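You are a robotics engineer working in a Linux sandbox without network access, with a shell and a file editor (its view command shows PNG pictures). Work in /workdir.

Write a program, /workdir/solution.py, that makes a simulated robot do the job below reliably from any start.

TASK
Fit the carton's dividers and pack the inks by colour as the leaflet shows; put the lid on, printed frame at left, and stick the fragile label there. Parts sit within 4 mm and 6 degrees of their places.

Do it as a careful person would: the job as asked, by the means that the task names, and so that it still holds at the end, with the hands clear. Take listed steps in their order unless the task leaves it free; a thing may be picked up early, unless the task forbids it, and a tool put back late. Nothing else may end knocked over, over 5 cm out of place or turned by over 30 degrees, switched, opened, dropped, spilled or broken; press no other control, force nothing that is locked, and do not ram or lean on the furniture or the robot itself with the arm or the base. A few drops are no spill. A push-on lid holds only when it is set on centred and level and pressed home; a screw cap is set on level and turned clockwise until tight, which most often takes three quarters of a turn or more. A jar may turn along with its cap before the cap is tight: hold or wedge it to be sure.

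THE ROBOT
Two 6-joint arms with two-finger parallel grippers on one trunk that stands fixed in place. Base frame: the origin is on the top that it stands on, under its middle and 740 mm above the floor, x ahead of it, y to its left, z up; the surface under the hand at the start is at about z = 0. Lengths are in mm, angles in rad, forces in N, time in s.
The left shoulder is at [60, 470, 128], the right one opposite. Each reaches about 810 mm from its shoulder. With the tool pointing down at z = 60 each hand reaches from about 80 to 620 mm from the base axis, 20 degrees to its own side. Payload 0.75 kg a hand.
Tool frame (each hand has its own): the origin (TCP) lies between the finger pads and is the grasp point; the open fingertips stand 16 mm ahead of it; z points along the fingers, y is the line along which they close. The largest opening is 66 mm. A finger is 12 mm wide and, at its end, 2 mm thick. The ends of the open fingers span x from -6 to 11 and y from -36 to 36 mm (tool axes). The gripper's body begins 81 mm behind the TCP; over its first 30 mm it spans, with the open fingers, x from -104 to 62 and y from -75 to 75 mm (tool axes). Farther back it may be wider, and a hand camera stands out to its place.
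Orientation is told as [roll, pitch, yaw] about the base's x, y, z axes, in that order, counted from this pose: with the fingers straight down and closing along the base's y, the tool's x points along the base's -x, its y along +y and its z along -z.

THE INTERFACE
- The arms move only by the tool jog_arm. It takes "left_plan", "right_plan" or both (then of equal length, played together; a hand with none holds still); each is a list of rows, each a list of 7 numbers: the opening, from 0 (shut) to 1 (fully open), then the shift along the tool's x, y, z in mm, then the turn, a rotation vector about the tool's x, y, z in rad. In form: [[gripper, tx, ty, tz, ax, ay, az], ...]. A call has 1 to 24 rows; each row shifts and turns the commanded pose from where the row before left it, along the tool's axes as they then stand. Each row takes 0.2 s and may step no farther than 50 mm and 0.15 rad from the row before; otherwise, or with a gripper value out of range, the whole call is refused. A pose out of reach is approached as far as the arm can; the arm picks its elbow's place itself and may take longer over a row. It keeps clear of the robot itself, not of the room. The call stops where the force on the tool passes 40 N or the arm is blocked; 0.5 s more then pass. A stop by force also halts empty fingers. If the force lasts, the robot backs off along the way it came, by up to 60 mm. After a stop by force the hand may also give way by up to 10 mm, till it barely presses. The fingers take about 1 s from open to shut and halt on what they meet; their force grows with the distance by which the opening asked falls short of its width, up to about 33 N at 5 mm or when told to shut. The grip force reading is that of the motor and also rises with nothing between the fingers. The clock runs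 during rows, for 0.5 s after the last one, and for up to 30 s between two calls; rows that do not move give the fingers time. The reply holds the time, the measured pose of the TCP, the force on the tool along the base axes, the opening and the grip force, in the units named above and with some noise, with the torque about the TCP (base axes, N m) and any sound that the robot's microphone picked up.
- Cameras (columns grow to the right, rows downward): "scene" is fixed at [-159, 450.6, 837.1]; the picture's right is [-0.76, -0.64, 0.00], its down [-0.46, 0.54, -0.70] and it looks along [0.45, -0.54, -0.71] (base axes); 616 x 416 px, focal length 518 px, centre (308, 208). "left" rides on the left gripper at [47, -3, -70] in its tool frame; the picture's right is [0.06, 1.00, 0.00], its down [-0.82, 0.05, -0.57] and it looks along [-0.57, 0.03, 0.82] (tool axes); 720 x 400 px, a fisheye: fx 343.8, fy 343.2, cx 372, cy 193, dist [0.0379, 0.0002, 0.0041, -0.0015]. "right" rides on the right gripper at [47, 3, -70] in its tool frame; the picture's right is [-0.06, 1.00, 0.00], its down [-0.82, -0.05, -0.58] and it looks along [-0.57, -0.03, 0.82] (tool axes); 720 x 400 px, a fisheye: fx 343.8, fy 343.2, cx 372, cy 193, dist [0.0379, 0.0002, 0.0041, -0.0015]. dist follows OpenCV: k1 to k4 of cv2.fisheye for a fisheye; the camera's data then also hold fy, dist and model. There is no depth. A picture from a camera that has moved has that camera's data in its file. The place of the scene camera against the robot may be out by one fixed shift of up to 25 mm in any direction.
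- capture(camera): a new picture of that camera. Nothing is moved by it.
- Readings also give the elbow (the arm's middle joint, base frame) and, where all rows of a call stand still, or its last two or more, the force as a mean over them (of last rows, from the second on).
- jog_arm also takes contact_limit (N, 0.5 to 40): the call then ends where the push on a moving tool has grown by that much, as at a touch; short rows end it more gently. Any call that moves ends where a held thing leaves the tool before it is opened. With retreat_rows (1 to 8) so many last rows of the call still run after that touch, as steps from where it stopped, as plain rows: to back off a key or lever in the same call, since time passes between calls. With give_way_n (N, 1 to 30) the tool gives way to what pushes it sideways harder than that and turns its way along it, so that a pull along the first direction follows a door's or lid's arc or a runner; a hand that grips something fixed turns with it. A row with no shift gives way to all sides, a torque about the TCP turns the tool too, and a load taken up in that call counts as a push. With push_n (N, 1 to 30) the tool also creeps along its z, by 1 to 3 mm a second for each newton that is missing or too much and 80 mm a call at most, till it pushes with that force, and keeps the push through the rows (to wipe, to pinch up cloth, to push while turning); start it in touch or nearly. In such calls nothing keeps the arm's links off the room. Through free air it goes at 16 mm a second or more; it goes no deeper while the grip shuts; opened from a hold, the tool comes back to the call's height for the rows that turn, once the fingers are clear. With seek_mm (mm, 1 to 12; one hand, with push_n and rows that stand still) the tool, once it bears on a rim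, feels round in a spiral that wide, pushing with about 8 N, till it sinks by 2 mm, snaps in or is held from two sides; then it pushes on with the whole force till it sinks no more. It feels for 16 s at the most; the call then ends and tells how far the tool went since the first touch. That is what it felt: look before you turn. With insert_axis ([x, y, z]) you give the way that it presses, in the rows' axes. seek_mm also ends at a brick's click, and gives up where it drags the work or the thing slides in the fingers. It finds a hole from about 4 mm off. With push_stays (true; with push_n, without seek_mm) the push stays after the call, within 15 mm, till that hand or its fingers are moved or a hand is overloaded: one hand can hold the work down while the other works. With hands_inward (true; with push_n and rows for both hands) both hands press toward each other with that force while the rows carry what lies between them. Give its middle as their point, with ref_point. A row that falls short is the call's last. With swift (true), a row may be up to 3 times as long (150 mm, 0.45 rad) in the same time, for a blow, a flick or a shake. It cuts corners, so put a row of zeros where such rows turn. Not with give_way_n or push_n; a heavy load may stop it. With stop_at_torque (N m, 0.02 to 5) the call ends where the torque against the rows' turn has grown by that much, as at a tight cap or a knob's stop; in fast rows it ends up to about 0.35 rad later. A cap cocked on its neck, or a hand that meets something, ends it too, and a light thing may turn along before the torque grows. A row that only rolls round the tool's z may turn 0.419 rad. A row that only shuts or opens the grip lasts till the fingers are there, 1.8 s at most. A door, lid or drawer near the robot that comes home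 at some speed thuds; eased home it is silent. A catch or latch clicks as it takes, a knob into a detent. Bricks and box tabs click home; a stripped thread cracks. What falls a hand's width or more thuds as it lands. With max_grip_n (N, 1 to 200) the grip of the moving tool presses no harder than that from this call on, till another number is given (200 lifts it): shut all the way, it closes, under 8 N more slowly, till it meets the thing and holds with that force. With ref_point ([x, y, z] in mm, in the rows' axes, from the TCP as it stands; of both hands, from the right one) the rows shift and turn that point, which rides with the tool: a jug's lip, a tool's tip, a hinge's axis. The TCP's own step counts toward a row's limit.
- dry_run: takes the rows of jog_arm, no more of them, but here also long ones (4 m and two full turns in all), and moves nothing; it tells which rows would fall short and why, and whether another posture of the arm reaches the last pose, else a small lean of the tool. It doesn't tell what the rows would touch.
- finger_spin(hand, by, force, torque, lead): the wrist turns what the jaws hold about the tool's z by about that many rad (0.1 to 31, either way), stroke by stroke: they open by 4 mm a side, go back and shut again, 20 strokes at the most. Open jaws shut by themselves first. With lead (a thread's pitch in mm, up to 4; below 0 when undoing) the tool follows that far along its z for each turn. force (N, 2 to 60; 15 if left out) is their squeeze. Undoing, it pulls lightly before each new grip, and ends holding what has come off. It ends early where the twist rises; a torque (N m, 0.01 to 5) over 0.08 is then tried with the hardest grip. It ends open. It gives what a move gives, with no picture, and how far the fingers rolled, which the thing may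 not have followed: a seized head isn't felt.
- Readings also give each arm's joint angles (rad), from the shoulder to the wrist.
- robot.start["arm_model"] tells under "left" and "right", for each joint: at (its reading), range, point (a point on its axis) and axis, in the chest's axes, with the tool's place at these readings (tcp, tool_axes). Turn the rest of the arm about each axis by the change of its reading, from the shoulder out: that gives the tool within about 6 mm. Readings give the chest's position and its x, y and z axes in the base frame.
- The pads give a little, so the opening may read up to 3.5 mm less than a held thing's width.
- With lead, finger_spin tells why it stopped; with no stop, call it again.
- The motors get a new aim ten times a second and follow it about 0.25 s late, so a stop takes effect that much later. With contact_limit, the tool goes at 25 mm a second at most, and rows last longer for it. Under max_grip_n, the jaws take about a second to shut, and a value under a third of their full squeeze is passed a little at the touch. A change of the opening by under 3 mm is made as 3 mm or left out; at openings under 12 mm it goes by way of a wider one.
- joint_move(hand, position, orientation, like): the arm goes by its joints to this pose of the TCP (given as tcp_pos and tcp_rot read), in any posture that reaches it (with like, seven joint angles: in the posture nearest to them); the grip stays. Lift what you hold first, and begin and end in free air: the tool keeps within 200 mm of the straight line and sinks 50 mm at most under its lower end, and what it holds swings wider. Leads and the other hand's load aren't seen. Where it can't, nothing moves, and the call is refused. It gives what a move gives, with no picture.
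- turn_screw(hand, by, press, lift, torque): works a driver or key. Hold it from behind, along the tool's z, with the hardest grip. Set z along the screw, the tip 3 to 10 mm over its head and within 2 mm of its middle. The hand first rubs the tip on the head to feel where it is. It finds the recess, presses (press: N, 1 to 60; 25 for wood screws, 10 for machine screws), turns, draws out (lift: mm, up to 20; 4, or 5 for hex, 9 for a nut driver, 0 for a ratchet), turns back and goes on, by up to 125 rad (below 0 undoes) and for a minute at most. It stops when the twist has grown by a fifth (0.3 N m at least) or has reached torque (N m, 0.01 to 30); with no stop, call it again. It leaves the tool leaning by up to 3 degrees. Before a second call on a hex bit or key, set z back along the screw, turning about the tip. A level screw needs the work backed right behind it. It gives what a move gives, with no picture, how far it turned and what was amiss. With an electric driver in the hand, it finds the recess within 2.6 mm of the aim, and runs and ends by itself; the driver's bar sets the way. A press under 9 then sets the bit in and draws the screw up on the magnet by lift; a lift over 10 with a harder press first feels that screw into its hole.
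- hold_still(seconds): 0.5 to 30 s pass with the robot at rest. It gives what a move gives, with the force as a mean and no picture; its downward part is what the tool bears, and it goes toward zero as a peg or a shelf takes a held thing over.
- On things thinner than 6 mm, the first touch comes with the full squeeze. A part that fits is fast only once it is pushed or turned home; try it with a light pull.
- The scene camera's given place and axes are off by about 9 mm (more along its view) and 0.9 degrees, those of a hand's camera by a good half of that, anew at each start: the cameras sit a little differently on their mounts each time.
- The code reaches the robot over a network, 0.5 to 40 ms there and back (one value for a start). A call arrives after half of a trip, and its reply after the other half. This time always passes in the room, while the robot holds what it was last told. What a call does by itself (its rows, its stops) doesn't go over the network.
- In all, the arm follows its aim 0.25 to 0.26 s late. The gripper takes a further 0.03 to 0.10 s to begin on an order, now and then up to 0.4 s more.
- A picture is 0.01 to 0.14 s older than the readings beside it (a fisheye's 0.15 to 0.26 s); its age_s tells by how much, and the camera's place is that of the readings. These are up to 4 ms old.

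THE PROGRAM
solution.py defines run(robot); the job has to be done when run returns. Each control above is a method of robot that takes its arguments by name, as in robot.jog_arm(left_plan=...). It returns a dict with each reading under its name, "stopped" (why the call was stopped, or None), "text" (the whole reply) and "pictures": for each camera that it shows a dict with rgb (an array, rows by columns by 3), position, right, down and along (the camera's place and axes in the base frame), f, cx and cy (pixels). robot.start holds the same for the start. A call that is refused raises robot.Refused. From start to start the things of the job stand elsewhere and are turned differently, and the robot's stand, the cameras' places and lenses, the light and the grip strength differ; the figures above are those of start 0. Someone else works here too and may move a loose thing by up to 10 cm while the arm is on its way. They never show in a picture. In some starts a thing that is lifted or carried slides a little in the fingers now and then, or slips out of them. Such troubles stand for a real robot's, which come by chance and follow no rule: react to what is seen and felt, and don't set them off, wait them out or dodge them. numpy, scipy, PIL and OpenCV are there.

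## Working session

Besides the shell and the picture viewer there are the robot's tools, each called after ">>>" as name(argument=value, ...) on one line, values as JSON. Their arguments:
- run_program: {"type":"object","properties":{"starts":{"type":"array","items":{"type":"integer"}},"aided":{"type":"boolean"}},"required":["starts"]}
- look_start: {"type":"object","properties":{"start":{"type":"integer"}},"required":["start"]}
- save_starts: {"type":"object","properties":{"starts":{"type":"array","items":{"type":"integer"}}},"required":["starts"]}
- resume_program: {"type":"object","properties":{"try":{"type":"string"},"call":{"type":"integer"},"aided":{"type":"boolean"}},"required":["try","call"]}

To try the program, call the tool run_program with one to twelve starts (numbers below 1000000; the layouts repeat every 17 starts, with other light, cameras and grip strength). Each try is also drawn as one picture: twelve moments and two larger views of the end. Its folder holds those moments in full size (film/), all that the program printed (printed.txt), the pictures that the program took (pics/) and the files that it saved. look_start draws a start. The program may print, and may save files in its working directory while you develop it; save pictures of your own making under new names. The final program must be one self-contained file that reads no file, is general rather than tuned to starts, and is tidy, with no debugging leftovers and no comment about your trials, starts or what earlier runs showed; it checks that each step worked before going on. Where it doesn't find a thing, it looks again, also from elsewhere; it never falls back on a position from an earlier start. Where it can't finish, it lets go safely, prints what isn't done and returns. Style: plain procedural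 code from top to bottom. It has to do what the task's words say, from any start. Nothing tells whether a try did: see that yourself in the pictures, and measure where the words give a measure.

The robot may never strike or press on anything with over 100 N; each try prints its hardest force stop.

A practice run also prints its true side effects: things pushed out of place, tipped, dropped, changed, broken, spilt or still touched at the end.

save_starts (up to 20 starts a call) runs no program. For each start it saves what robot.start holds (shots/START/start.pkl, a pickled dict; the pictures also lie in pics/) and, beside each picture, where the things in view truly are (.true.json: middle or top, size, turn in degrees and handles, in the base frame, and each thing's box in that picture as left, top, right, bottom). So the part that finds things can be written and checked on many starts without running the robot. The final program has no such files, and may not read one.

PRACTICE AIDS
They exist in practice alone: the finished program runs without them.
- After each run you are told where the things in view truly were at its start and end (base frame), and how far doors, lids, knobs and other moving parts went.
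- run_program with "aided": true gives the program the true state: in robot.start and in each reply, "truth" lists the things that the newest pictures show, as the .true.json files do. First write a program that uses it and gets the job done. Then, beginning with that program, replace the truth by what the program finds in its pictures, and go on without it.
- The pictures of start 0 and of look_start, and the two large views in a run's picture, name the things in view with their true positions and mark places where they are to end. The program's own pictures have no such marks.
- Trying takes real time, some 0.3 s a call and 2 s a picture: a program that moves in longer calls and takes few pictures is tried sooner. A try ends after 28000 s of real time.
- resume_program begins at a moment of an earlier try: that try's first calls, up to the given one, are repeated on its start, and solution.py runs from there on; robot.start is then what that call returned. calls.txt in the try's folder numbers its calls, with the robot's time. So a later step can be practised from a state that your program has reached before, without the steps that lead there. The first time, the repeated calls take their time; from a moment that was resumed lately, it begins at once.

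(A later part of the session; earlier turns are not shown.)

```bash
cd /workdir && cat src/30_cal.py src/40_plan.py
```

```text
# ---------------------------------------------------------------- calibration

def misfit(sighting, expected):
    """A sighting's distance from the pose expected in the camera's frame, in standard deviations."""
    if "weight" not in sighting:
        turn = sighting["seen_as"][:3, :3].T
        sway = np.r_[np.cross(inv(sighting["seen_as"])[:3, 3], turn.T).T, turn] * 0.002
        sighting["weight"] = inv(np.linalg.cholesky(sighting["covariance"] + sway @ sway.T + np.diag([0.3] * 3 + [4e-6] * 3)))
    return sighting["weight"] @ twist(inv(sighting["seen_as"]) @ expected)


def calibrate(sightings, marks):
    """Finds the arms' errors, and the places of the things in marks, that agree best with all sightings."""
    before = [thing["pose"] for thing in marks]

    def residuals(values):
        for hand, errors in zip(SIDE, np.split(values[:36], 2)):
            arms[hand]["errors"] = errors * ERROR_SPREAD
        for thing, old, (x, y, yaw) in zip(marks, before, values[36:].reshape(-1, 3)):
            thing["pose"] = old @ upright(10 * x, 10 * y, 0, 0.05 * yaw)
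        found = [values[:36], 0.1 * values[36:]]
        for sighting in sightings:
            shot = sighting["shot"]
            if sighting["thing"]["kind"] == "fingers":
                expected = inv(mount(shot["hand"], arms[shot["hand"]]["errors"]))
            else:
                expected = inv(camera(shot)) @ sighting["thing"]["pose"]
            found.append(misfit(sighting, expected))
        return np.concatenate(found)

    values = np.r_[arms["left"]["errors"] / ERROR_SPREAD, arms["right"]["errors"] / ERROR_SPREAD, np.zeros(3 * len(marks))]
    for loss in ("soft_l1", "cauchy"):
        values = least_squares(residuals, values, loss=loss, f_scale=2.5, max_nfev=12, ftol=1e-3).x
    return residuals(values)[len(values):].reshape(-1, 6)


def sight_fingers(shots):
    """The fingers stand still in a hand's pictures, so they show cleanly in the mean of these."""
    hand = shots[0]["hand"]
    image = np.minimum(np.mean([shot["lens"]["rgb"] for shot in shots], 0), 90).astype(np.float32)
    shot = dict(shots[0], image=image, free=np.pad(np.ones_like(image[3:-3, 3:-3, 0]), 3))
    fingers = {"kind": "fingers", "opening": shot["opening"]}
    return sight(shot, fingers, inv(mount(hand, arms[hand]["errors"])), (7, 7, 7, 0.02, 0.02, 0.02))


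# ---------------------------------------------------------------- keeping track of the things

def quality(sighting):
    """The share of a sighting's edge points that fit, marked down if little of the thing shows."""
    return sighting["fit"] * min(1, sighting["share"] / 0.45) if sighting else 0


def sight_at(shot, thing, place, doubt=3.0):
    """A sighting of a thing that stands upright near that place, or None."""
    return sight(shot, thing, inv(camera(shot)) @ place, (doubt, doubt, 1.5, 0.01, 0.01, doubt / 100), 0.005)


def standing(sightings, near):
    """The upright pose, as high as near, that agrees best with the sightings."""
    def residuals(values):
        return np.concatenate([misfit(sighting, inv(camera(sighting["shot"])) @ near @ upright(*values[:2], 0, values[2]))
                               for sighting in sightings] + [[values[2]]])
    x, y, yaw = least_squares(residuals, np.zeros(3), loss="soft_l1", f_scale=2.5).x
    return near @ upright(x, y, 0, yaw)


def put_at(thing, place):
    """Notes a thing's new pose; what sits in it goes along."""
    thing["pose"] = place
    for other in things:
        if other.get("holder") is thing:
            put_at(other, place @ other["seat"])


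def is_vacant(thing, place):
    """Whether a thing that seems to stand at a place is not just a part of some other thing there."""
    kind = KINDS[thing["kind"]]
    x, y, length, _ = kind["plan"][0]
    ridge = grid(x + np.linspace(-0.5, 0.5, 9) * length, np.array([y]), kind["levels"][-1] + 5)
    return np.median(gaps(carried(place, ridge), apart_from(thing))) > 8


def refresh(shot, thing, least):
    """Finds a thing in a picture: where it was, with at least that quality, or else clearly nearby.
    Tells whether that worked."""
    place, sighting = thing["pose"], sight_at(shot, thing, thing["pose"])
    first = quality(sighting)  # DEV
    if quality(sighting) < 0.85:
        other_place = search([shot], thing, place[:2, 3], (230, 230))
        other = sight_at(shot, thing, other_place, 5)
        if quality(other) > quality(sighting) + 0.08 and is_vacant(thing, standing([other], other_place)):
            place, sighting = other_place, other
    log("      refresh", thing["name"], "%.2f %.2f" % (first, quality(sighting)), "moved %.1f" % (distance(standing([sighting], place), thing["pose"]) if sighting else -1))
    if quality(sighting) < (least if distance(place, thing["pose"]) < 15 else 0.75):
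        return False
    put_at(thing, standing([sighting], place))
    return True


def has_tipped(shot, thing):
    """Looks for a bottle in its other posture, fallen or standing, and tells whether it is found so."""
    kind = thing["kind"]
    if "bottle" in kind:
        thing["kind"] = "fallen bottle" if kind == "bottle" else "bottle"
        if not refresh(shot, thing, 0.75):
            thing["kind"] = kind
    return thing["kind"] != kind


def lies_askew(shots, thing):
    """Looks for a bottle or the lid lying on top of other things, and tells whether it is found so."""
    if thing["kind"] in ("bottle", "fallen bottle", "lid"):
        place, fit = search_askew(shots, thing)
        log("NOTE askew", thing["name"], "fit %.2f" % fit, carried(place, UP * 38), "tilt %.0f" % np.degrees(np.arccos(place[2, 2])))
        thing["askew"] = fit > (0.7 if thing["kind"] == "lid" else 0.35)
        if thing["askew"] and thing["kind"] == "lid":
            thing["pose"] = facing_like(place, thing["pose"])
        elif thing["askew"]:
            thing.update(kind="fallen bottle", pose=place @ inv(ON_ITS_SIDE))
    return thing["askew"]


def redness(sighting, points):
    """How much redder than its ground the print at these points of a thing is; None if they are hidden."""
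    shot = sighting["shot"]
    pixels = project(shot["lens"], carried(sighting["seen_as"], points))
    if np.mean(sample(shot["free"], pixels)) < 0.9:
        return None
    colours = sample(shot["image"], pixels) + 8
    return np.diff(np.percentile(np.log(colours[..., 0] / colours[..., 1]), [25, 90]))[0]


def print_side(sighting):
    """Above zero if the thing's red print shows on the side where it belongs, below zero if on the other."""
    if sighting["thing"]["kind"] == "carton":
        points, out = grid(np.arange(-84, 80, 1.5), np.arange(6, 30, 1.5), -46.5)[..., [0, 2, 1]], np.array([0, -1, 0])
    else:
        points, out = grid(np.arange(46, 86, 2), np.arange(-20, 21, 2), 50), UP
    eye, total = inv(sighting["seen_as"])[:3, 3], 0
    for sign in (1, -1):
        turn = np.array([sign, sign, 1])
        sight_line = eye - points.mean((0, 1)) * turn
        red = redness(sighting, points * turn)
        if red is not None and sight_line @ (out * turn) > 0.2 * norm(sight_line):
            total += sign * np.clip(red / 0.04 - 2, -1, 1)
    return total


def add_things(kind, colour, count, shots):
    """Enters the things of a kind that the pictures show best, and gives their sightings."""
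    known, tried = len(things), []
    while len(tried) < count + 2 and sum(len(seen) > 3 for _, seen in tried) < count:
        thing = {"kind": kind, "colour": colour, "name": colour + " ink" if kind == "bottle" else kind}
        thing["pose"] = search(shots, thing)
        seen = [sight_at(shot, thing, thing["pose"], 5) for shot in shots]
        tried.append((thing, [sighting for sighting in seen if quality(sighting) > 0.85]))
        things.append(thing)
    world.setdefault("dbg", []).append([len(t[1]) for t in tried])
    best = [(thing, seen) for thing, seen in sorted(tried, key=lambda pair: -len(pair[1]))[:count] if seen]
    things[known:] = [thing for thing, _ in best]
    if len(best) < count:
        raise Stuck("not found: " + tried[0][0]["name"])
    for thing, seen in best:
        thing["pose"] = standing(seen, thing["pose"])
    return [sighting for _, seen in best for sighting in seen]


def take_pictures(shift):
    shots = []
    for hand, side in SIDE.items():
        for x, y, z, yaw, lean in SURVEY[hand]:
            travel(hand, pointing((x + shift, y - side * shift, z), yaw - side * shift / 100, lean))
            shots.append(capture(hand))
        park(hand)
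    return shots


def read_table(shots):
    """Calibrates both arms and finds every thing of the job."""
    things[:] = [{"kind": "trunk", "pose": np.eye(4)}]
    sightings = [sight_fingers([shot for shot in shots if shot["hand"] == hand]) for hand in SIDE]
    calibrate(sightings, [])
    carton, rough = {"kind": "carton", "colour": "card"}, []
    for shot in shots:
        place = search([develop(shot)], carton)
        sighting = sight(shot, carton, inv(camera(shot)) @ place, (8, 8, 3, 0.06, 0.06, 0.08), 0.08)
        if quality(sighting) > 0.88:
            rough.append(sighting)
            carton.setdefault("pose", place)
    if len({sighting["shot"]["hand"] for sighting in rough}) < 2:
        raise Stuck("not found: carton")
    calibrate(sightings + rough, [carton])

    for kind, colour in (("carton", "card"), ("rack", "card"), ("label", "red"), ("lid", "white")):
        sightings += add_things(kind, colour, 1, shots)
        world[kind] = things[-1]
    calibrate(sightings, things[1:])
    for thing in (world["carton"], world["lid"]):
        thing["print"] = sum(print_side(sighting) for sighting in sightings if sighting["thing"] is thing)
        if thing["print"] < 0:
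            thing["pose"] = thing["pose"] @ upright(0, 0, 0, np.pi)
    world["label"]["pose"] = facing_like(world["label"]["pose"], upright(0, 0, 0, -np.pi / 2))
    world["feeder"] = {"kind": "feeder", "holder": world["label"], "seat": upright(0, 46, -KINDS["label"]["foot"])}
    things.append(world["feeder"])
    put_at(world["label"], world["label"]["pose"])
    for _, y, length, _ in KINDS["rack"]["plan"]:
        kind = "long divider" if length > 100 else "short divider"
        things.append({"kind": kind, "name": kind, "colour": "card", "pose": world["rack"]["pose"] @ upright(0, y, 0)})
    for colour in INK:
        add_things("bottle", colour, 2, shots)
    world["mat"] = {"kind": "mat", "colour": "navy"}
    world["mat"]["pose"] = search(shots, world["mat"], world["carton"]["pose"][:2, 3], (200, 300))


# ---------------------------------------------------------------- choosing grips, places and viewpoints

def comfort(hand, tool, opening, others, via=None):
    """How well a tool pose, reached by way of another, suits: the room round the hand, less marks for strain.
    Below -50 if it won't do."""
    above = readings_for(hand, raised(tool, 10) if via is None else via)
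    q, top = readings_for(hand, tool, above), readings_for(hand, lifted(hand, tool, 175))
    if not (within_limits(q) and within_limits(above) and within_limits(top)) or abs(q[5] - above[5]) > np.pi:
        return -1000
    centres, radii = hand_balls(tool, opening)
    room = min(np.min(gaps(centres, others) - radii), np.min(centres[:, 2] - radii))
    cramped = max(0, 6 - np.min(gaps(centres, [GUARD]) - radii))
    beyond = np.max(centres[:, 0] + radii - 0.4 * centres[:, 2] - FAR_EDGE)
    strain = 30 * max(0, 0.9 - above[2]) + 15 * max(0, 0.45 - abs(q[4])) + 0.3 * abs(q[5]) + 2 * abs(q[3])
    return min(room, 12) - 100 * (room < 0) - np.clip(beyond / 4, 0, 12) - 2.5 * cramped - strain


def gripping(point, yaw, lean, roll=0.0):
    """Tool pose with the middle of the pads at that point."""
    return pointing(point, yaw, lean) @ pose(turn=(0, 0, roll)) @ pose(-PAD)


def grips(kind):
    """The ways to handle a thing: tool poses in its own frame for taking and for putting it, and a mark for
    awkwardness. The label is pinched by a free corner, and laid with its far part touching down first."""
    both = (0, np.pi)
    if kind == "label":
        return [(gripping((-13 * side, -27, 0), side * (yaw - np.pi / 2) + np.pi / 2, lean, roll),
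                 gripping((-10 * side, -28, 12), side * (yaw + 0.016 - np.pi / 2) + np.pi / 2, 1.15, roll), 4 * yaw + 40 * (1.4 - lean))
                for side in (1, -1) for yaw in (0.3, 0.55, 0.8, 1.05) for lean in (1.4, 1.22) for roll in (-np.pi / 2, np.pi / 2)]
    if kind == "bottle":
        ways = [((0, 0, 68), 0, lean) for lean in (-0.4, 0, 0.2, 0.4, 0.6)]
    elif kind == "fallen bottle":
        return [(gripping((29, 0, 19), yaw, lean * way),) * 2 + (10 * abs(lean - 0.7),)
                for yaw, way in ((0, -1), (np.pi, 1)) for lean in (-0.4, 0, 0.25, 0.5, 0.75, 1.1, 1.45)]
    elif kind == "long divider":
        ways = [((0, 0, 37), 0, lean) for lean in (0.3, 0.6)]
    elif kind == "short divider":
        ways = [((x, 0, 38), 0, lean) for x in (-21, 21) for lean in (0, 0.3, 0.6)]
    elif kind == "lid":
        ways = [((x, 0, 68), yaw, lean) for x in (0, -16, 16) for yaw in both for lean in (0, 0.25, 0.5, 0.75)]
    else:
        ways = [((0, y, 45), yaw, lean) for y in (-45, 45) for yaw in both for lean in (0, 0.3, 0.6)]
    return [(gripping(*way), gripping(*way), 8 * abs(way[2]) + abs(way[0][0]) / 4) for way in ways]


def alike(kind):
    """The turns after which a thing looks the same."""
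    count = 18 if "bottle" in kind else 2 if "divider" in kind else 1
    frame = ON_ITS_SIDE if kind == "fallen bottle" else np.eye(4)
    return [frame @ upright(0, 0, 0, 2 * np.pi * k / count) @ inv(frame) for k in range(count)]


def way_in(way, goal):
    """The poses by which a thing comes to its goal."""
    return [raised(goal @ pose((x, 0, 0), (0, -tilt, 0)), z) for x, z, tilt in way]


def putting_comfort(hand, thing, goal, grip):
    kind, tool = KINDS[thing["kind"]], raised(goal @ grip, 5 if thing["kind"] == "label" else 0)
    return comfort(hand, tool, kind["width"] + 10, apart_from(thing), way_in(kind["way_in"], goal)[0] @ grip)


def choose(thing, goal):
    """The best hand and grip for bringing a thing to a goal, and which way round to count it at both ends.
    Grips like those that have failed on it are marked down."""
    kind, best = KINDS[thing["kind"]], {"mark": -50}
    others, turns = [other for other in things if other is not thing], alike(thing["kind"])
    for hand in SIDE:
        for grip, putting_grip, awkward in grips(thing["kind"]):
            tools = [thing["pose"] @ turn @ grip for turn in turns]
            taking = [comfort(hand, tool, gape(thing), others, raised(tool, kind["rise"]))
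                      - 6 * sum(distance(tool, failed) < 25 for failed in thing.get("failed", [])) for tool in tools]
            if max(taking) < -50:
                continue
            putting = [putting_comfort(hand, thing, goal @ turn, putting_grip) for turn in turns]
            mark = max(taking) + max(putting) - awkward
            if mark > best["mark"]:
                best = {"mark": mark, "thing": thing, "hand": hand, "grip": grip, "putting grip": putting_grip,
                        "turn from": turns[np.argmax(taking)], "turn to": turns[np.argmax(putting)]}
    return best


def gape(thing):
    """How wide the fingers open to take a thing."""
    return KINDS[thing["kind"]]["width"] + (16 if thing["kind"] == "label" else 24)


def room_for(thing, place, others):
    """How far from the others a thing would stand at a place."""
    _, _, length, width, rounding, _ = KINDS[thing["kind"]]["bodies"][0]
    foot = grid(np.linspace(-0.5, 0.5, 9) * length, np.linspace(-0.5, 0.5, 5) * width, 0)
    return gaps(carried(place, foot), others).min() - rounding


def carton_goal():
    """Where to pack the carton: on the mat, its print toward the robot, clear of things, in easy reach of both
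    arms, and where it leaves the way to the label open once its lid is on."""
    carton, lid, (mat_x, mat_y) = world["carton"], world["lid"], world["mat"]["pose"][:2, 3]
    places = [upright(mat_x + x, mat_y + y, 3, -np.pi / 2) for x in (-35, -20, -5, 10) for y in range(-80, 81, 10)]
    marks = [min(room_for(carton, place, apart_from(carton)), 25) - norm(place[:2, 3] - (260, -15)) / 8 for place in places]
    everything = list(things)
    for k, place in enumerate(places):
        closed = dict(lid, pose=raised(place, LID_SEAT))
        things[:] = [things[0], world["rack"], world["label"], world["feeder"]]
        marks[k] += max(choose(lid, closed["pose"])["mark"], -10) / 3
        things.append(closed)
        marks[k] += choose(world["label"], label_goal(closed))["mark"]
    things[:] = everything
    return places[np.argmax(marks)]


def label_goal(lid):
    return lid["pose"] @ upright(FRAME_X, 0, LID[2])


def free_places(thing, room):
    """The poses on the table in which a thing would have that much room all round, the nearest first."""
    others = apart_from(thing) + [world["mat"], GUARD]
    places = [upright(x, y, 0, yaw) for x in range(140, 441, 30) for y in range(-460, 221, 30) for yaw in np.arange(8) * np.pi / 4]
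    return sorted((place for place in places if room_for(thing, place, others) > room), key=lambda place: distance(place, thing["pose"]))


def stopover(thing, goal):
    """A free place on the table to which a thing can be brought, and from there on to its goal."""
    best = (-50, None)
    for place in free_places(thing, 12):
        start, thing["pose"] = thing["pose"], place
        onward = choose(thing, goal)["mark"]
        thing["pose"] = start
        if onward > best[0]:
            best = max(best, (min(onward, choose(thing, place)["mark"]), place), key=lambda pair: pair[0])
        if best[0] > 8:
            break
    if best[1] is None:
        raise Stuck("no grip reaches the " + thing["name"])
    return best[1]


def viewpoint(hand, point, reach, yaw, lean):
    """The tool pose from which the camera sees a point between the open fingers, that far away."""
    return pointing(point, yaw, lean) @ pose(-carried(mount(hand, arms[hand]["errors"]), reach * np.array([0, -0.1, 1])))


def look_at(hand, thing, yaw=None, least=0.62):
    """Finds a thing anew from close by; failing that, from farther off and from other sides, and at last lying askew.
    Gives the picture."""
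    kind, shots = KINDS[thing["kind"]], []
    point = carried(thing["pose"], UP * kind["bodies"][-1][5] * 0.8)
    yaw = heading(tool_now(hand)) + np.pi if yaw is None else yaw
    arms[hand]["opening"], thing["seen by"], thing["askew"] = FULL_OPENING, hand, False
    for reach, side in ((kind["view"], 0), (290, 0), (290, 1.6), (330, -1.6), (330, np.pi)):
        ways = [(turn, lean) for turn in np.radians(np.arange(-180, 180, 20)) for lean in (0, 0.25, 0.5)]
        tools = [viewpoint(hand, point, reach, yaw + side + turn, lean) for turn, lean in ways]
        marks = [comfort(hand, tool, FULL_OPENING, things) - 5 * abs(turn) - 14 * lean for tool, (turn, lean) in zip(tools, ways)]
        if max(marks) > -50 and travel(hand, tools[np.argmax(marks)]):
            shots.append(develop(capture(hand)))
            keep("look", shots[-1], thing)
            if refresh(shots[-1], thing, least) or has_tipped(shots[-1], thing):
                return shots[-1]
    if len(shots) < 3 or not lies_askew(shots, thing):
        raise Stuck("lost sight of the " + thing["name"])
    return shots[-1]


def watch(hand, point, reach, attempt=0):
    """Takes a picture, from the side, of what the other hand does at that point; each attempt from another angle."""
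    yaws = np.roll((1.0, 1.2, 1.4, 1.7, 2.0, 0.6), 3 * (attempt % 2))
    posts = [viewpoint(hand, point, reach, SIDE[hand] * yaw, lean) for yaw in yaws for lean in (0.5, 0.35)]
    marks = [comfort(hand, post, FULL_OPENING, things) + min(0, hand_gap(post, tool_now(OTHER[hand])) - 40) - k
             for k, post in enumerate(posts)]
    arms[hand]["opening"] = FULL_OPENING
    if max(marks) > -50 and distance(tool_now(hand), posts[np.argmax(marks)]) > 15:
        travel(hand, posts[np.argmax(marks)], make_way=False)
    return develop(capture(hand))
```

```bash
cd /workdir && cat src/50_do.py
```

```text
# ---------------------------------------------------------------- taking and putting

def is_still_there(hand, thing):
    """Checks, just before a grip, that the thing has not been moved since it was looked at."""
    shot = watch(OTHER[hand], thing["pose"][:3, 3], 220) if thing["kind"] == "label" else develop(capture(hand))
    keep("hover", shot, thing)
    sighting = sight_at(shot, thing, thing["pose"], 2)
    log("      hover", thing["name"], sighting and ("%.2f %.2f" % (sighting["fit"], sighting["share"]), twist(inv(thing["pose"]) @ standing([sighting], thing["pose"]))[[0, 1, 5]] * (1, 1, 57)))
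    return bool(sighting) and sighting["fit"] > 0.55 and distance(standing([sighting], thing["pose"]), thing["pose"]) < 6


def close_on(plan):
    """Brings the open fingers round the thing and shuts them. Tells whether they hold it."""
    hand, thing, kind = plan["hand"], plan["thing"], KINDS[plan["thing"]["kind"]]
    target = thing["pose"] @ plan["turn from"] @ plan["grip"]
    ready, arms[hand]["opening"] = target @ pose((0, 0, -33)), gape(thing)
    height = kind["carry"] if thing["kind"] == "label" else 130
    if not (travel(hand, ready, height) and (thing.pop("askew", False) or is_still_there(hand, thing))):
        return False
    approach(hand, ready, target)
    miss = twist(inv(target) @ tool_now(hand))
    if np.all(np.abs(miss[:3]) < (4, 5, 5)):
        width = set_fingers(hand, 0, max_grip_n=kind["squeeze"])
        log("take", thing["name"], hand, "mark %.0f lean %.1f" % (plan["mark"], np.arccos(-plan["grip"][2, 2])), width, miss[:3])
        if 0.4 * kind["width"] - 0.3 < width < kind["width"] + 2.5:
            plan.update(held=inv(plan["putting grip"] @ pose((miss[0], 0, miss[2]), (0, miss[4], 0))), width=width)
            return True
        set_fingers(hand, gape(thing))
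    log("NOTE miss", miss)
    slide(hand, ready)
    return False


def take(thing, goal):
    """Grips a thing so that it can be brought to a goal, and lifts it. Gives the plan, with the thing's pose
    in the tool frame."""
    kind = thing["kind"]
    for _ in range(8):
        plan, before = choose(thing, goal), thing["pose"]
        if "hand" in plan:
            target = before @ plan["turn from"] @ plan["grip"]
            if not thing.get("askew"):
                look_at(plan["hand"], thing, SIDE[plan["hand"]] * 1.2 if kind == "label" else heading(target) + np.pi)
        else:
            move(thing, stopover(thing, goal))
        if thing["kind"] != kind:
            raise Slipped(thing["seen by"])
        if "hand" not in plan or distance(thing["pose"], before) > 10:
            log("MOVED", thing["name"], before[:2, 3], thing["pose"][:2, 3])
        elif close_on(plan):
            plan["from"], arms[plan["hand"]]["holds"] = thing["pose"], plan
            thing.pop("holder", None)
            slide(plan["hand"], raised(tool_now(plan["hand"]), KINDS[kind]["rise"]), 8)
            return plan
        else:
            log("RETAKE", thing["name"])
            thing.setdefault("failed", []).append(target)
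    raise Stuck("could not grip the " + thing["name"])


def bring(plan, way, goal):
    """Carries the held thing to where its way into a goal begins. Tells whether it got there."""
    return travel(plan["hand"], way_in(way, goal)[0] @ inv(plan["held"]), KINDS[plan["thing"]["kind"]]["carry"])


def line_up(hand, start, end, tolerance):
    """Comes down from one pose to another, and over again while the tool ends beside it by more than a tolerance
    that grows from try to try. Tells whether the way is free."""
    for again in range(6):
        if again:
            slide(hand, start)
        free = approach(hand, start, end)
        log("      e0", (tool_now(hand) - end)[:3, 3])
        if not free or norm((tool_now(hand) - end)[:2, 3]) < tolerance + 0.2 * again:
            break
    return free


def lower(plan, way, goal):
    """Lowers the held thing into its goal, till it is pressed down there or rests on something else.
    Gives the height at which it stays."""
    hand = plan["hand"]
    tools = [place @ inv(plan["held"]) for place in way_in(way, goal) + [raised(goal, -7)]]
    free = approach(hand, *tools[:2]) if way is SET_DOWN else line_up(hand, *tools[:2], 1.7)
    for start, end in zip(tools[1:], tools[2:]):
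        free = free and approach(hand, start, end, 0)
    height = (tool_now(hand) @ plan["held"] - goal)[2, 3]
    log("   lower", "end", (tool_now(hand) @ plan["held"] - goal)[:2, 3], "height %.1f" % height)
    ease(hand)
    return height


def let_go(hand):
    kind, arms[hand]["holds"] = arms[hand]["holds"]["thing"]["kind"], None
    set_fingers(hand, KINDS[kind]["width"] + 10)
    slide(hand, raised(tool_now(hand), 28))


def put_down(plan, place, turn):
    """Stands the held thing at a place outside the carton, and lets go of it."""
    for sidestep in SIDESTEPS[2:]:
        goal = pose((*sidestep, 0)) @ place @ turn
        if not bring(plan, SET_DOWN, goal):
            raise Stuck("could not put the " + plan["thing"]["name"] + " down")
        if lower(plan, SET_DOWN, goal) < (10 if "divider" in plan["thing"]["kind"] else 25):
            break
    let_go(plan["hand"])
    put_at(plan["thing"], place)


def recover(hand, thing):
    """Finds a thing that has slipped out of a hand or fallen over."""
    plan, arms[hand]["holds"] = arms[hand]["holds"], None
    log("SLIPPED", thing["name"], plan and ((tool_now(hand) @ plan["held"])[:3, 3], plan["from"][:3, 3]))
    if plan and thing["kind"] != "label":
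        lost_at = tool_now(hand) @ plan["held"]
        put_at(thing, upright(*lost_at[:2, 3], KINDS[thing["kind"]]["foot"], heading(lost_at)))
        truth_dump()
    if not thing.get("askew"):
        look_at(hand, thing, least=0.75)


def move(thing, goal):
    """Stands a thing elsewhere on the table."""
    for _ in range(3):
        try:
            plan = take(thing, goal)
            put_down(plan, goal, plan["turn to"])
        except Slipped as slip:
            recover(slip.args[0], thing)
            continue
        look_at(plan["hand"], thing)
        probe(plan, "done")
        if norm((thing["pose"] - goal)[:2, 3]) < 30:
            return
    raise Stuck("could not move the " + thing["name"])


def stand_up(bottle):
    """Stands a fallen bottle on its foot again, at a place nearby that has room for a leaning hand."""
    places = (free_places(bottle, 40) or free_places(bottle, 10) or [bottle["pose"]])[:160:8]
    goal = max((place @ inv(ON_ITS_SIDE) for place in places), key=lambda goal: choose(bottle, goal)["mark"])
    try:
        plan = take(bottle, goal)
        put_down(plan, goal, plan["turn to"])
        bottle.update(kind="bottle", pose=goal @ ON_ITS_SIDE)
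    except Slipped as slip:
        recover(slip.args[0], bottle)


# ---------------------------------------------------------------- fitting things in

def measure_held(plan, shot, eye):
    """Finds how a divider or the lid sits in the fingers, where a knock may have turned it. Eye is the tool's pose
    in the camera's frame."""
    thing, best = plan["thing"], None
    if "divider" in thing["kind"]:
        face = grid(np.linspace(-30, 30, 12), np.linspace(12, 30, 4), 0)[..., [0, 2, 1]].reshape(-1, 3)
        shot = likeness(shot, project(shot["lens"], carried(eye @ plan["held"], face)))
        thing = {**thing, "gripped at": inv(plan["held"])[0, 3]}
    for turn in (0, 0.18, -0.18, 0.36, -0.36):
        if quality(best) < 0.65:
            guess = eye @ pose(PAD, (0, turn, 0)) @ pose(-PAD) @ plan["held"]
            best = max(best, sight(shot, thing, guess, (3, 1, 5, 0.01, 0.08, 0.01)), key=quality)
    log("      in hand %.2f" % quality(best), best and twist(inv(eye @ plan["held"]) @ best["seen_as"]) * (1, 1, 1, 57, 57, 57))
    if quality(best) > 0.5:
        plan["held"] = inv(eye) @ best["seen_as"]


def measure_label(plan, shot, eye):
    """Finds how the label sits in the fingers. On its way it stands out flat, in the plane of the pads."""
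    grip, corner = plan["grip"], carried(plan["grip"], PAD)
    level = gripping(corner, np.arctan2(grip[1, 2], grip[0, 2]), np.pi / 2, np.sign(grip[2, 1]) * np.pi / 2)
    sighting = sight(shot, plan["thing"], eye @ inv(level), (5, 5, 3, 0.05, 0.05, 0.08))
    if quality(sighting) < 0.4:
        raise Slipped(plan["hand"])
    off = level @ inv(eye) @ sighting["seen_as"]
    shift = (plan["putting grip"] @ inv(level))[:3, :3] @ (carried(off, corner) - corner)
    log("      in hand %.2f" % quality(sighting), shift, np.degrees(heading(off)), "azimuth", np.arctan2(grip[1, 2], grip[0, 2]))
    plan["held"] = inv(plan["putting grip"]) @ upright(*corner + shift, heading(off)) @ pose(-corner)


def observe(plan, base, attempt):
    """Lets the free hand look at the held thing over its base, and notes where the two truly are.
    Tells whether the base is still about where it was."""
    hand, kind, before = plan["hand"], plan["thing"]["kind"], base["pose"]
    shot = watch(OTHER[hand], carried(before, UP * 60), 290, attempt)
    keep("watch", shot, base, plan)
    if not refresh(shot, base, 0.45):
        look_at(OTHER[hand], base)
        return False
    seen, shifted = base["pose"], distance(base["pose"], before)
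    put_at(base, seen @ plan.setdefault("bias", inv(seen) @ before if shifted < 4 else np.eye(4)))
    if shifted < 12 and kind != "bottle":
        eye = inv(camera(shot)) @ seen @ inv(base["pose"]) @ tool_now(hand)
        probe(plan, "before")
        (measure_label if kind == "label" else measure_held)(plan, shot, eye)
    return shifted < 12


def hover(plan, base, seat):
    """Holds the thing over its seat, wherever the base has got to. Tells whether the hand can go on from there."""
    def reaches():
        return putting_comfort(plan["hand"], plan["thing"], base["pose"] @ seat @ plan["turn to"], inv(plan["held"])) > -125

    for attempt in range(4):
        if not (reaches() and bring(plan, KINDS[plan["thing"]["kind"]]["way_in"], base["pose"] @ seat @ plan["turn to"])):
            break
        if observe(plan, base, attempt):
            return reaches()
        log("MOVED", base["name"], base["pose"][:2, 3])
    return False


def insert(plan, seat):
    """Lowers the held thing into its seat in the carton, trying again where it comes down on a rim.
    A bottle may have swung in the fingers then, so it is soon given up to be gripped anew."""
    carton, is_bottle = world["carton"], plan["thing"]["kind"] == "bottle"
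    for sidestep in SIDESTEPS[:2] if is_bottle else SIDESTEPS:
        if not hover(plan, carton, seat):
            break
        probe(plan, "over")
        goal = pose((*sidestep, 0)) @ carton["pose"] @ seat @ plan["turn to"]
        if lower(plan, KINDS[plan["thing"]["kind"]]["way_in"], goal) < (15 if is_bottle else 9):
            return True
        log("BLOCKED", plan["thing"]["name"])
        probe(plan, "blocked")
        slide(plan["hand"], raised(tool_now(plan["hand"]), 25), 8)
    return False


def is_seated(hand, thing, base):
    """Whether the thing is seen within 4 mm and 6 degrees of its seat; in doubt the hand looks from other sides.
    It can't lie below its seat, nor can a divider shift along its length."""
    top, yaw = UP * KINDS[thing["kind"]]["bodies"][-1][5], heading(tool_now(hand)) + np.pi
    for turn in (0, 1.2, -1.2):
        shot = look_at(hand, base, yaw + turn)
        keep("seated", shot, thing)
        expected = inv(camera(shot)) @ thing["pose"]
        sighting = sight(shot, thing, expected, (0.1 if "divider" in thing["kind"] else 2, 2, 5, 0.03, 0.03, 0.02))
        log("      seated %.2f" % quality(sighting), sighting and twist(inv(expected) @ sighting["seen_as"]) * (1, 1, 1, 57, 57, 57))
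        if quality(sighting) > 0.55:
            off = inv(expected) @ sighting["seen_as"]
            x, y, z = carried(off, top) - top
            if max(abs(x), abs(y), z) < 4 and norm(twist(off)[3:]) < np.radians(6):
                return True
        log("NOTE doubt", thing["name"])
    return False


def fit_in(thing, seat):
    """Brings a thing to its seat in the carton, and checks that it sits there. Gives up a bottle that has fallen over."""
    carton = world["carton"]
    for _ in range(7):
        if thing["kind"] == "fallen bottle":
            return False
        try:
            hand = choose(thing, carton["pose"] @ seat).get("hand", "left")
            if carton["seen by"] != hand:
                look_at(hand, carton)
            plan = take(thing, carton["pose"] @ seat)
            if not insert(plan, seat):
                log("NOTE put back", thing["name"])
                put_down(plan, plan["from"], plan["turn from"])
                continue
        except Slipped as slip:
            recover(slip.args[0], thing)
            continue
        let_go(plan["hand"])
        thing.update(holder=carton, seat=seat @ plan["turn to"])
        put_at(carton, carton["pose"])
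        seated = is_seated(plan["hand"], thing, thing if thing["kind"] == "lid" else carton)
        probe(plan, "done")
        if seated:
            return True
        log("UNSEATED", thing["name"])
    raise Stuck("could not fit the " + thing["name"])


def pack_inks():
    """Fills the cells as the leaflet shows. A bottle that has fallen over waits till the others have made room round it."""
    bottles = [thing for thing in things if thing["kind"] == "bottle"]
    seats = [(row[k], upright((k - 1.5) * PITCH, y * PITCH, FLOOR))
             for row, y in ((BACK_ROW, 0.5), (FRONT_ROW, -0.5)) for k in (3, 2, 1, 0)]
    for _ in range(24):
        ready = [(i, k) for i, (colour, _) in enumerate(seats) for k, bottle in enumerate(bottles)
                 if bottle["colour"] == colour and bottle["kind"] == "bottle"]
        askew = [bottle for bottle in bottles if bottle.get("askew")]
        if askew or not ready:
            stand_up((askew or bottles)[0])
        elif fit_in(bottles[ready[0][1]], seats[ready[0][0]][1]):
            del seats[ready[0][0]], bottles[ready[0][1]]
        if not seats:
            return
    raise Stuck("could not stand the " + bottles[0]["name"] + " up")
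```

```bash
cd /workdir && cat src/60_label.py src/90_run.py src/95_dev.py
```

```text
# ---------------------------------------------------------------- the label

def fingertip(point, yaw, lean):
    """Tool pose with the lower corner of the shut fingers' tip at that point."""
    return pointing(point, yaw, lean) @ pose((-8, 0, -15.5))


def pressing(hand, frame, spots, leans, other_tool):
    """The handiest tool poses, all turned alike, for pressing on these spots of a frame beside the other tool."""
    others = apart_from(world["label"])
    ways = [[frame @ fingertip((x, y, 0), yaw, lean) for x, y in spots]
            for yaw in np.radians(np.arange(0, 360, 30)) for lean in leans]
    return max(ways, key=lambda tools: min(comfort(hand, raised(tool, 10), 0, others) + min(hand_gap(tool, other_tool, 6), 25)
                                           for tool in tools))


def press(hand, tool):
    """Sets the shut fingertips down at a pose, and leaves them pressing there."""
    arms[hand]["opening"] = 0
    if not travel(hand, raised(tool, 35), 150, make_way=False):
        raise Stuck("could not press on the lid")
    approach(hand, raised(tool, 35), raised(tool, 12))
    slide(hand, raised(tool, -8), 4, 0)
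    log("   pin", hand, (tool_now(hand) - tool)[:3, 3], joints(hand))


def lay_label():
    """Takes the label from its feeder and holds it down in the lid's frame. Gives the plan."""
    label, lid = world["label"], world["lid"]
    for _ in range(3):
        try:
            plan = take(label, label_goal(lid))
            probe(plan, "lifted")
            if not hover(plan, lid, inv(lid["pose"]) @ label_goal(lid)):
                break
            line_up(plan["hand"], *(place @ inv(plan["held"]) for place in way_in(KINDS["label"]["way_in"], label_goal(lid))), 1.1)
            return plan
        except Slipped as slip:
            recover(slip.args[0], label)
    raise Stuck("could not bring the label to the lid")


def rub_down(place):
    """The left hand presses the label on all over, while the right one keeps the lid from tipping."""
    spots = sorted(((x, y) for x in (-14, 0, 14) for y in range(-30, 31, 15)), key=lambda spot: np.hypot(*spot))
    hold, = pressing("right", place, [(60 - FRAME_X, 0)], (0.6, 0.8), place @ fingertip((14, 0, 0), 0, 0.2))
    dabs = pressing("left", place, spots, (0.15, 0.35), hold)
    press("right", hold)
    press("left", dabs[0])
    for last, dab in zip(dabs, dabs[1:]):
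        follow("left", [raised(last, z) for z in (3, 14)], 0)
        slide("left", raised(dab, 14))
        follow("left", [raised(dab, z) for z in (7, 0, -7, -7)], 0)
    for hand in SIDE:
        slide(hand, raised(tool_now(hand), 35))


def stick_label():
    """One hand lays the label in the lid's frame and the other pins it while the first lets go; then it is pressed on."""
    label, lid, plan = world["label"], world["lid"], lay_label()
    hand, helper, goal, tool = plan["hand"], OTHER[plan["hand"]], label_goal(lid), tool_now(plan["hand"])
    del world["feeder"]["holder"]
    log("   laid", twist(inv(goal) @ tool @ plan["held"]) * (1, 1, 1, 57, 57, 57))
    pin, = pressing(helper, goal, [(-0.5 * carried(plan["grip"], PAD)[0], 10)], (0.35, 0.55), tool)
    press(helper, pin)
    log("   pinned", twist(inv(goal) @ tool_now(hand) @ plan["held"]) * (1, 1, 1, 57, 57, 57))
    arms[hand]["holds"] = None
    set_fingers(hand, 6)
    back = -tool[:3, 2] * (1, 1, 0) / norm(tool[:2, 2])
    slide(hand, pose(32 * back + UP) @ tool, 3, 0)
    slide(hand, pose(50 * back + 50 * UP) @ tool)
    slide(helper, raised(pin, 25))
    label.update(pose=goal, holder=lid, seat=inv(lid["pose"]) @ goal)
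    park(helper)
    park(hand)
    rub_down(goal)
    seated = is_seated("left", label, lid)
    probe(plan, "done")
    if not seated:
        raise Stuck("the label does not sit in its frame")


# ---------------------------------------------------------------- the job

def survey():
    for shift in (0, 20, -20):
        shots = take_pictures(shift)
        dump("survey", shots)
        try:
            return read_table(shots)
        except Stuck as trouble:
            print("Looking again;", trouble)
    raise Stuck("the things of the job were not all found")


def pack(undone):
    """Does the job step by step, and strikes each step off the list."""
    survey()
    log("survey", world["dbg"], world["carton"]["print"], world["lid"]["print"])
    checkpoint("survey")
    carton, lid = world["carton"], world["lid"]
    move(carton, carton_goal())
    long, *shorts = [thing for thing in things if "divider" in thing["kind"]]
    fit_in(long, upright(0, 0, FLOOR))
    for short, x in zip(shorts, (PITCH, 0, -PITCH)):
        fit_in(short, upright(x, 0, FLOOR, np.pi / 2))
    undone.remove("dividers")
    checkpoint("dividers")
    pack_inks()
    undone.remove("inks")
    checkpoint("bottles")
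    truth_dump()
    fit_in(lid, upright(0, 0, LID_SEAT))
    things[:] = apart_from(carton) + [lid]
    undone.remove("lid")
    checkpoint("lid")
    stick_label()
    undone.remove("label")


def clear_away(robot):
    """Puts back whatever a hand still holds, and takes both hands out of the way."""
    for hand in sorted(SIDE, key=lambda hand: not arms[hand]["holds"]):
        try:
            plan = arms[hand]["holds"]
            if plan:
                put_down(plan, plan["from"], plan["turn from"])
            park(hand)
        except (Stuck, Slipped, robot.Refused):
            print("The", hand, "hand could not be cleared away.")


def run(robot):
    dev_start(robot)
    world.update(robot=robot, reply=robot.start)
    for hand in SIDE:
        arms[hand] = {"errors": np.zeros(18), "gain": np.float32(1), "opening": FULL_OPENING, "holds": None,
                      "at": np.zeros(6), "way": np.zeros(6)}
        take_bearings(hand)
    undone = ["dividers", "inks", "lid", "label"]
    try:
        clear_away(robot)
        pack(undone)
    except (Stuck, Slipped, robot.Refused) as trouble:
        print("Not done:", ", ".join(undone), "-", trouble)
        log("STUCK", trouble)
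    clear_away(robot)
    truth_dump()


# ---- DEV ONLY
import pickle, signal, time, copy
def dev_start(robot):
    signal.alarm(9000)
    np.set_printoptions(precision=1, suppress=True, linewidth=200)
    world["calls"] = 0
def log(*a):
    if "reply" in world and "robot" in world:
        with open("log.txt", "a") as f:
            print("%5.0f" % world["reply"].get("clock", 0), *a, file=f)
def checkpoint(name):
    log("CHECK", name)
    pickle.dump(({k: v for k, v in world.items() if k not in ("robot", "reply")}, arms, things), open("state_%s.pkl" % name, "wb"))
NAMES = {"carton": "shallow carton", "lid": "carton lid", "label": "fragile label"}
def dump(name, data):
    data = {"shots": [dict(s, pic=s["lens"]) for s in data], "truth": world["robot"].start.get("truth")}
    pickle.dump(data, open("data.pkl", "wb"))
def keep(tag, shot, thing, plan=None):
    world["calls"] += 1
    pickle.dump(dict(shot={k: v for k, v in shot.items() if k not in ("image", "free")}, tag=tag, arms=arms, things=things, thing=thing, plan=plan,
                     tool=plan and tool_now(plan["hand"]), clock=world["reply"]["clock"]), open("k%03d_%s.pkl" % (world["calls"], tag), "wb"))
def truth_now():
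    if not world["robot"].start.get("truth"):
        return []
    if world.get("tclock") != world["reply"]["clock"]:
        world["truth"], world["tclock"] = world["robot"].capture(camera="scene").get("truth") or [], world["reply"]["clock"]
    return world["truth"]
def truth_dump():
    T = truth_now()
    C = [t for t in T if t["name"] == "shallow carton"]
    for t in T:
        if any(k in t["name"] for k in ("ink b", "divider", "carton", "label")):
            log("T", t["name"], t["centre"], t["yaw"], t["tilt"])
def probe(plan, tag):
    T = truth_now()
    if not T:
        return
    thing, hand = plan["thing"], plan["hand"]
    est = thing["pose"] if tag == "done" else tool_now(hand) @ plan["held"]
    name = NAMES.get(thing["kind"], thing["name"])
    U = [t for t in T if t["name"].startswith(name)]
    C = [t for t in T if t["name"] == "shallow carton"]
    if not U:
        return log("   ", tag, "not in view")
    u = min(U, key=lambda t: norm(carried(est, UP * t["size"][2] / 2) - t["centre"]))
    d = u["centre"] - carried(est, UP * u["size"][2] / 2)
    c = C[0]["centre"] - carried(world["carton"]["pose"], UP * 27.5) if C else np.zeros(3)
    log("   ", tag, "true-est", d - c, "yaw %.0f" % (0 if "ink" in name else wrapped(u["yaw"] - np.degrees(heading(est)), 180)), "tilt", u["tilt"], "| carton", c)

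real_run = globals().get("run")
def run(robot):
    import traceback
    try:
        real_run(robot)
    except Exception as e:
        log("STUCK crash", repr(e)[:200]); log(traceback.format_exc()); print("CRASH", repr(e)[:80])
```

```bash
cd /workdir && timeout 550 python3 dev/mock.py 5 2>&1 | tail -8; tail -25 solution.py | head -8
```

```text
5 731s ['MOVED carton lid [543. 136.] [440. 200.]'] [l hand/carton lid -4@661 rub_down] [r hand/carton lid -4@620 stick_label]
    try:
        real_run(robot)
    except Exception as e:
        log("STUCK crash", repr(e)[:200]); log(traceback.format_exc()); print("CRASH", repr(e)[:80])

# ---- EXPERIMENT: let go over the carton to practise the recovery
_take_route = take_route
DROP = np.random.default_rng(int(time.time() * 1000) % 100000)
```

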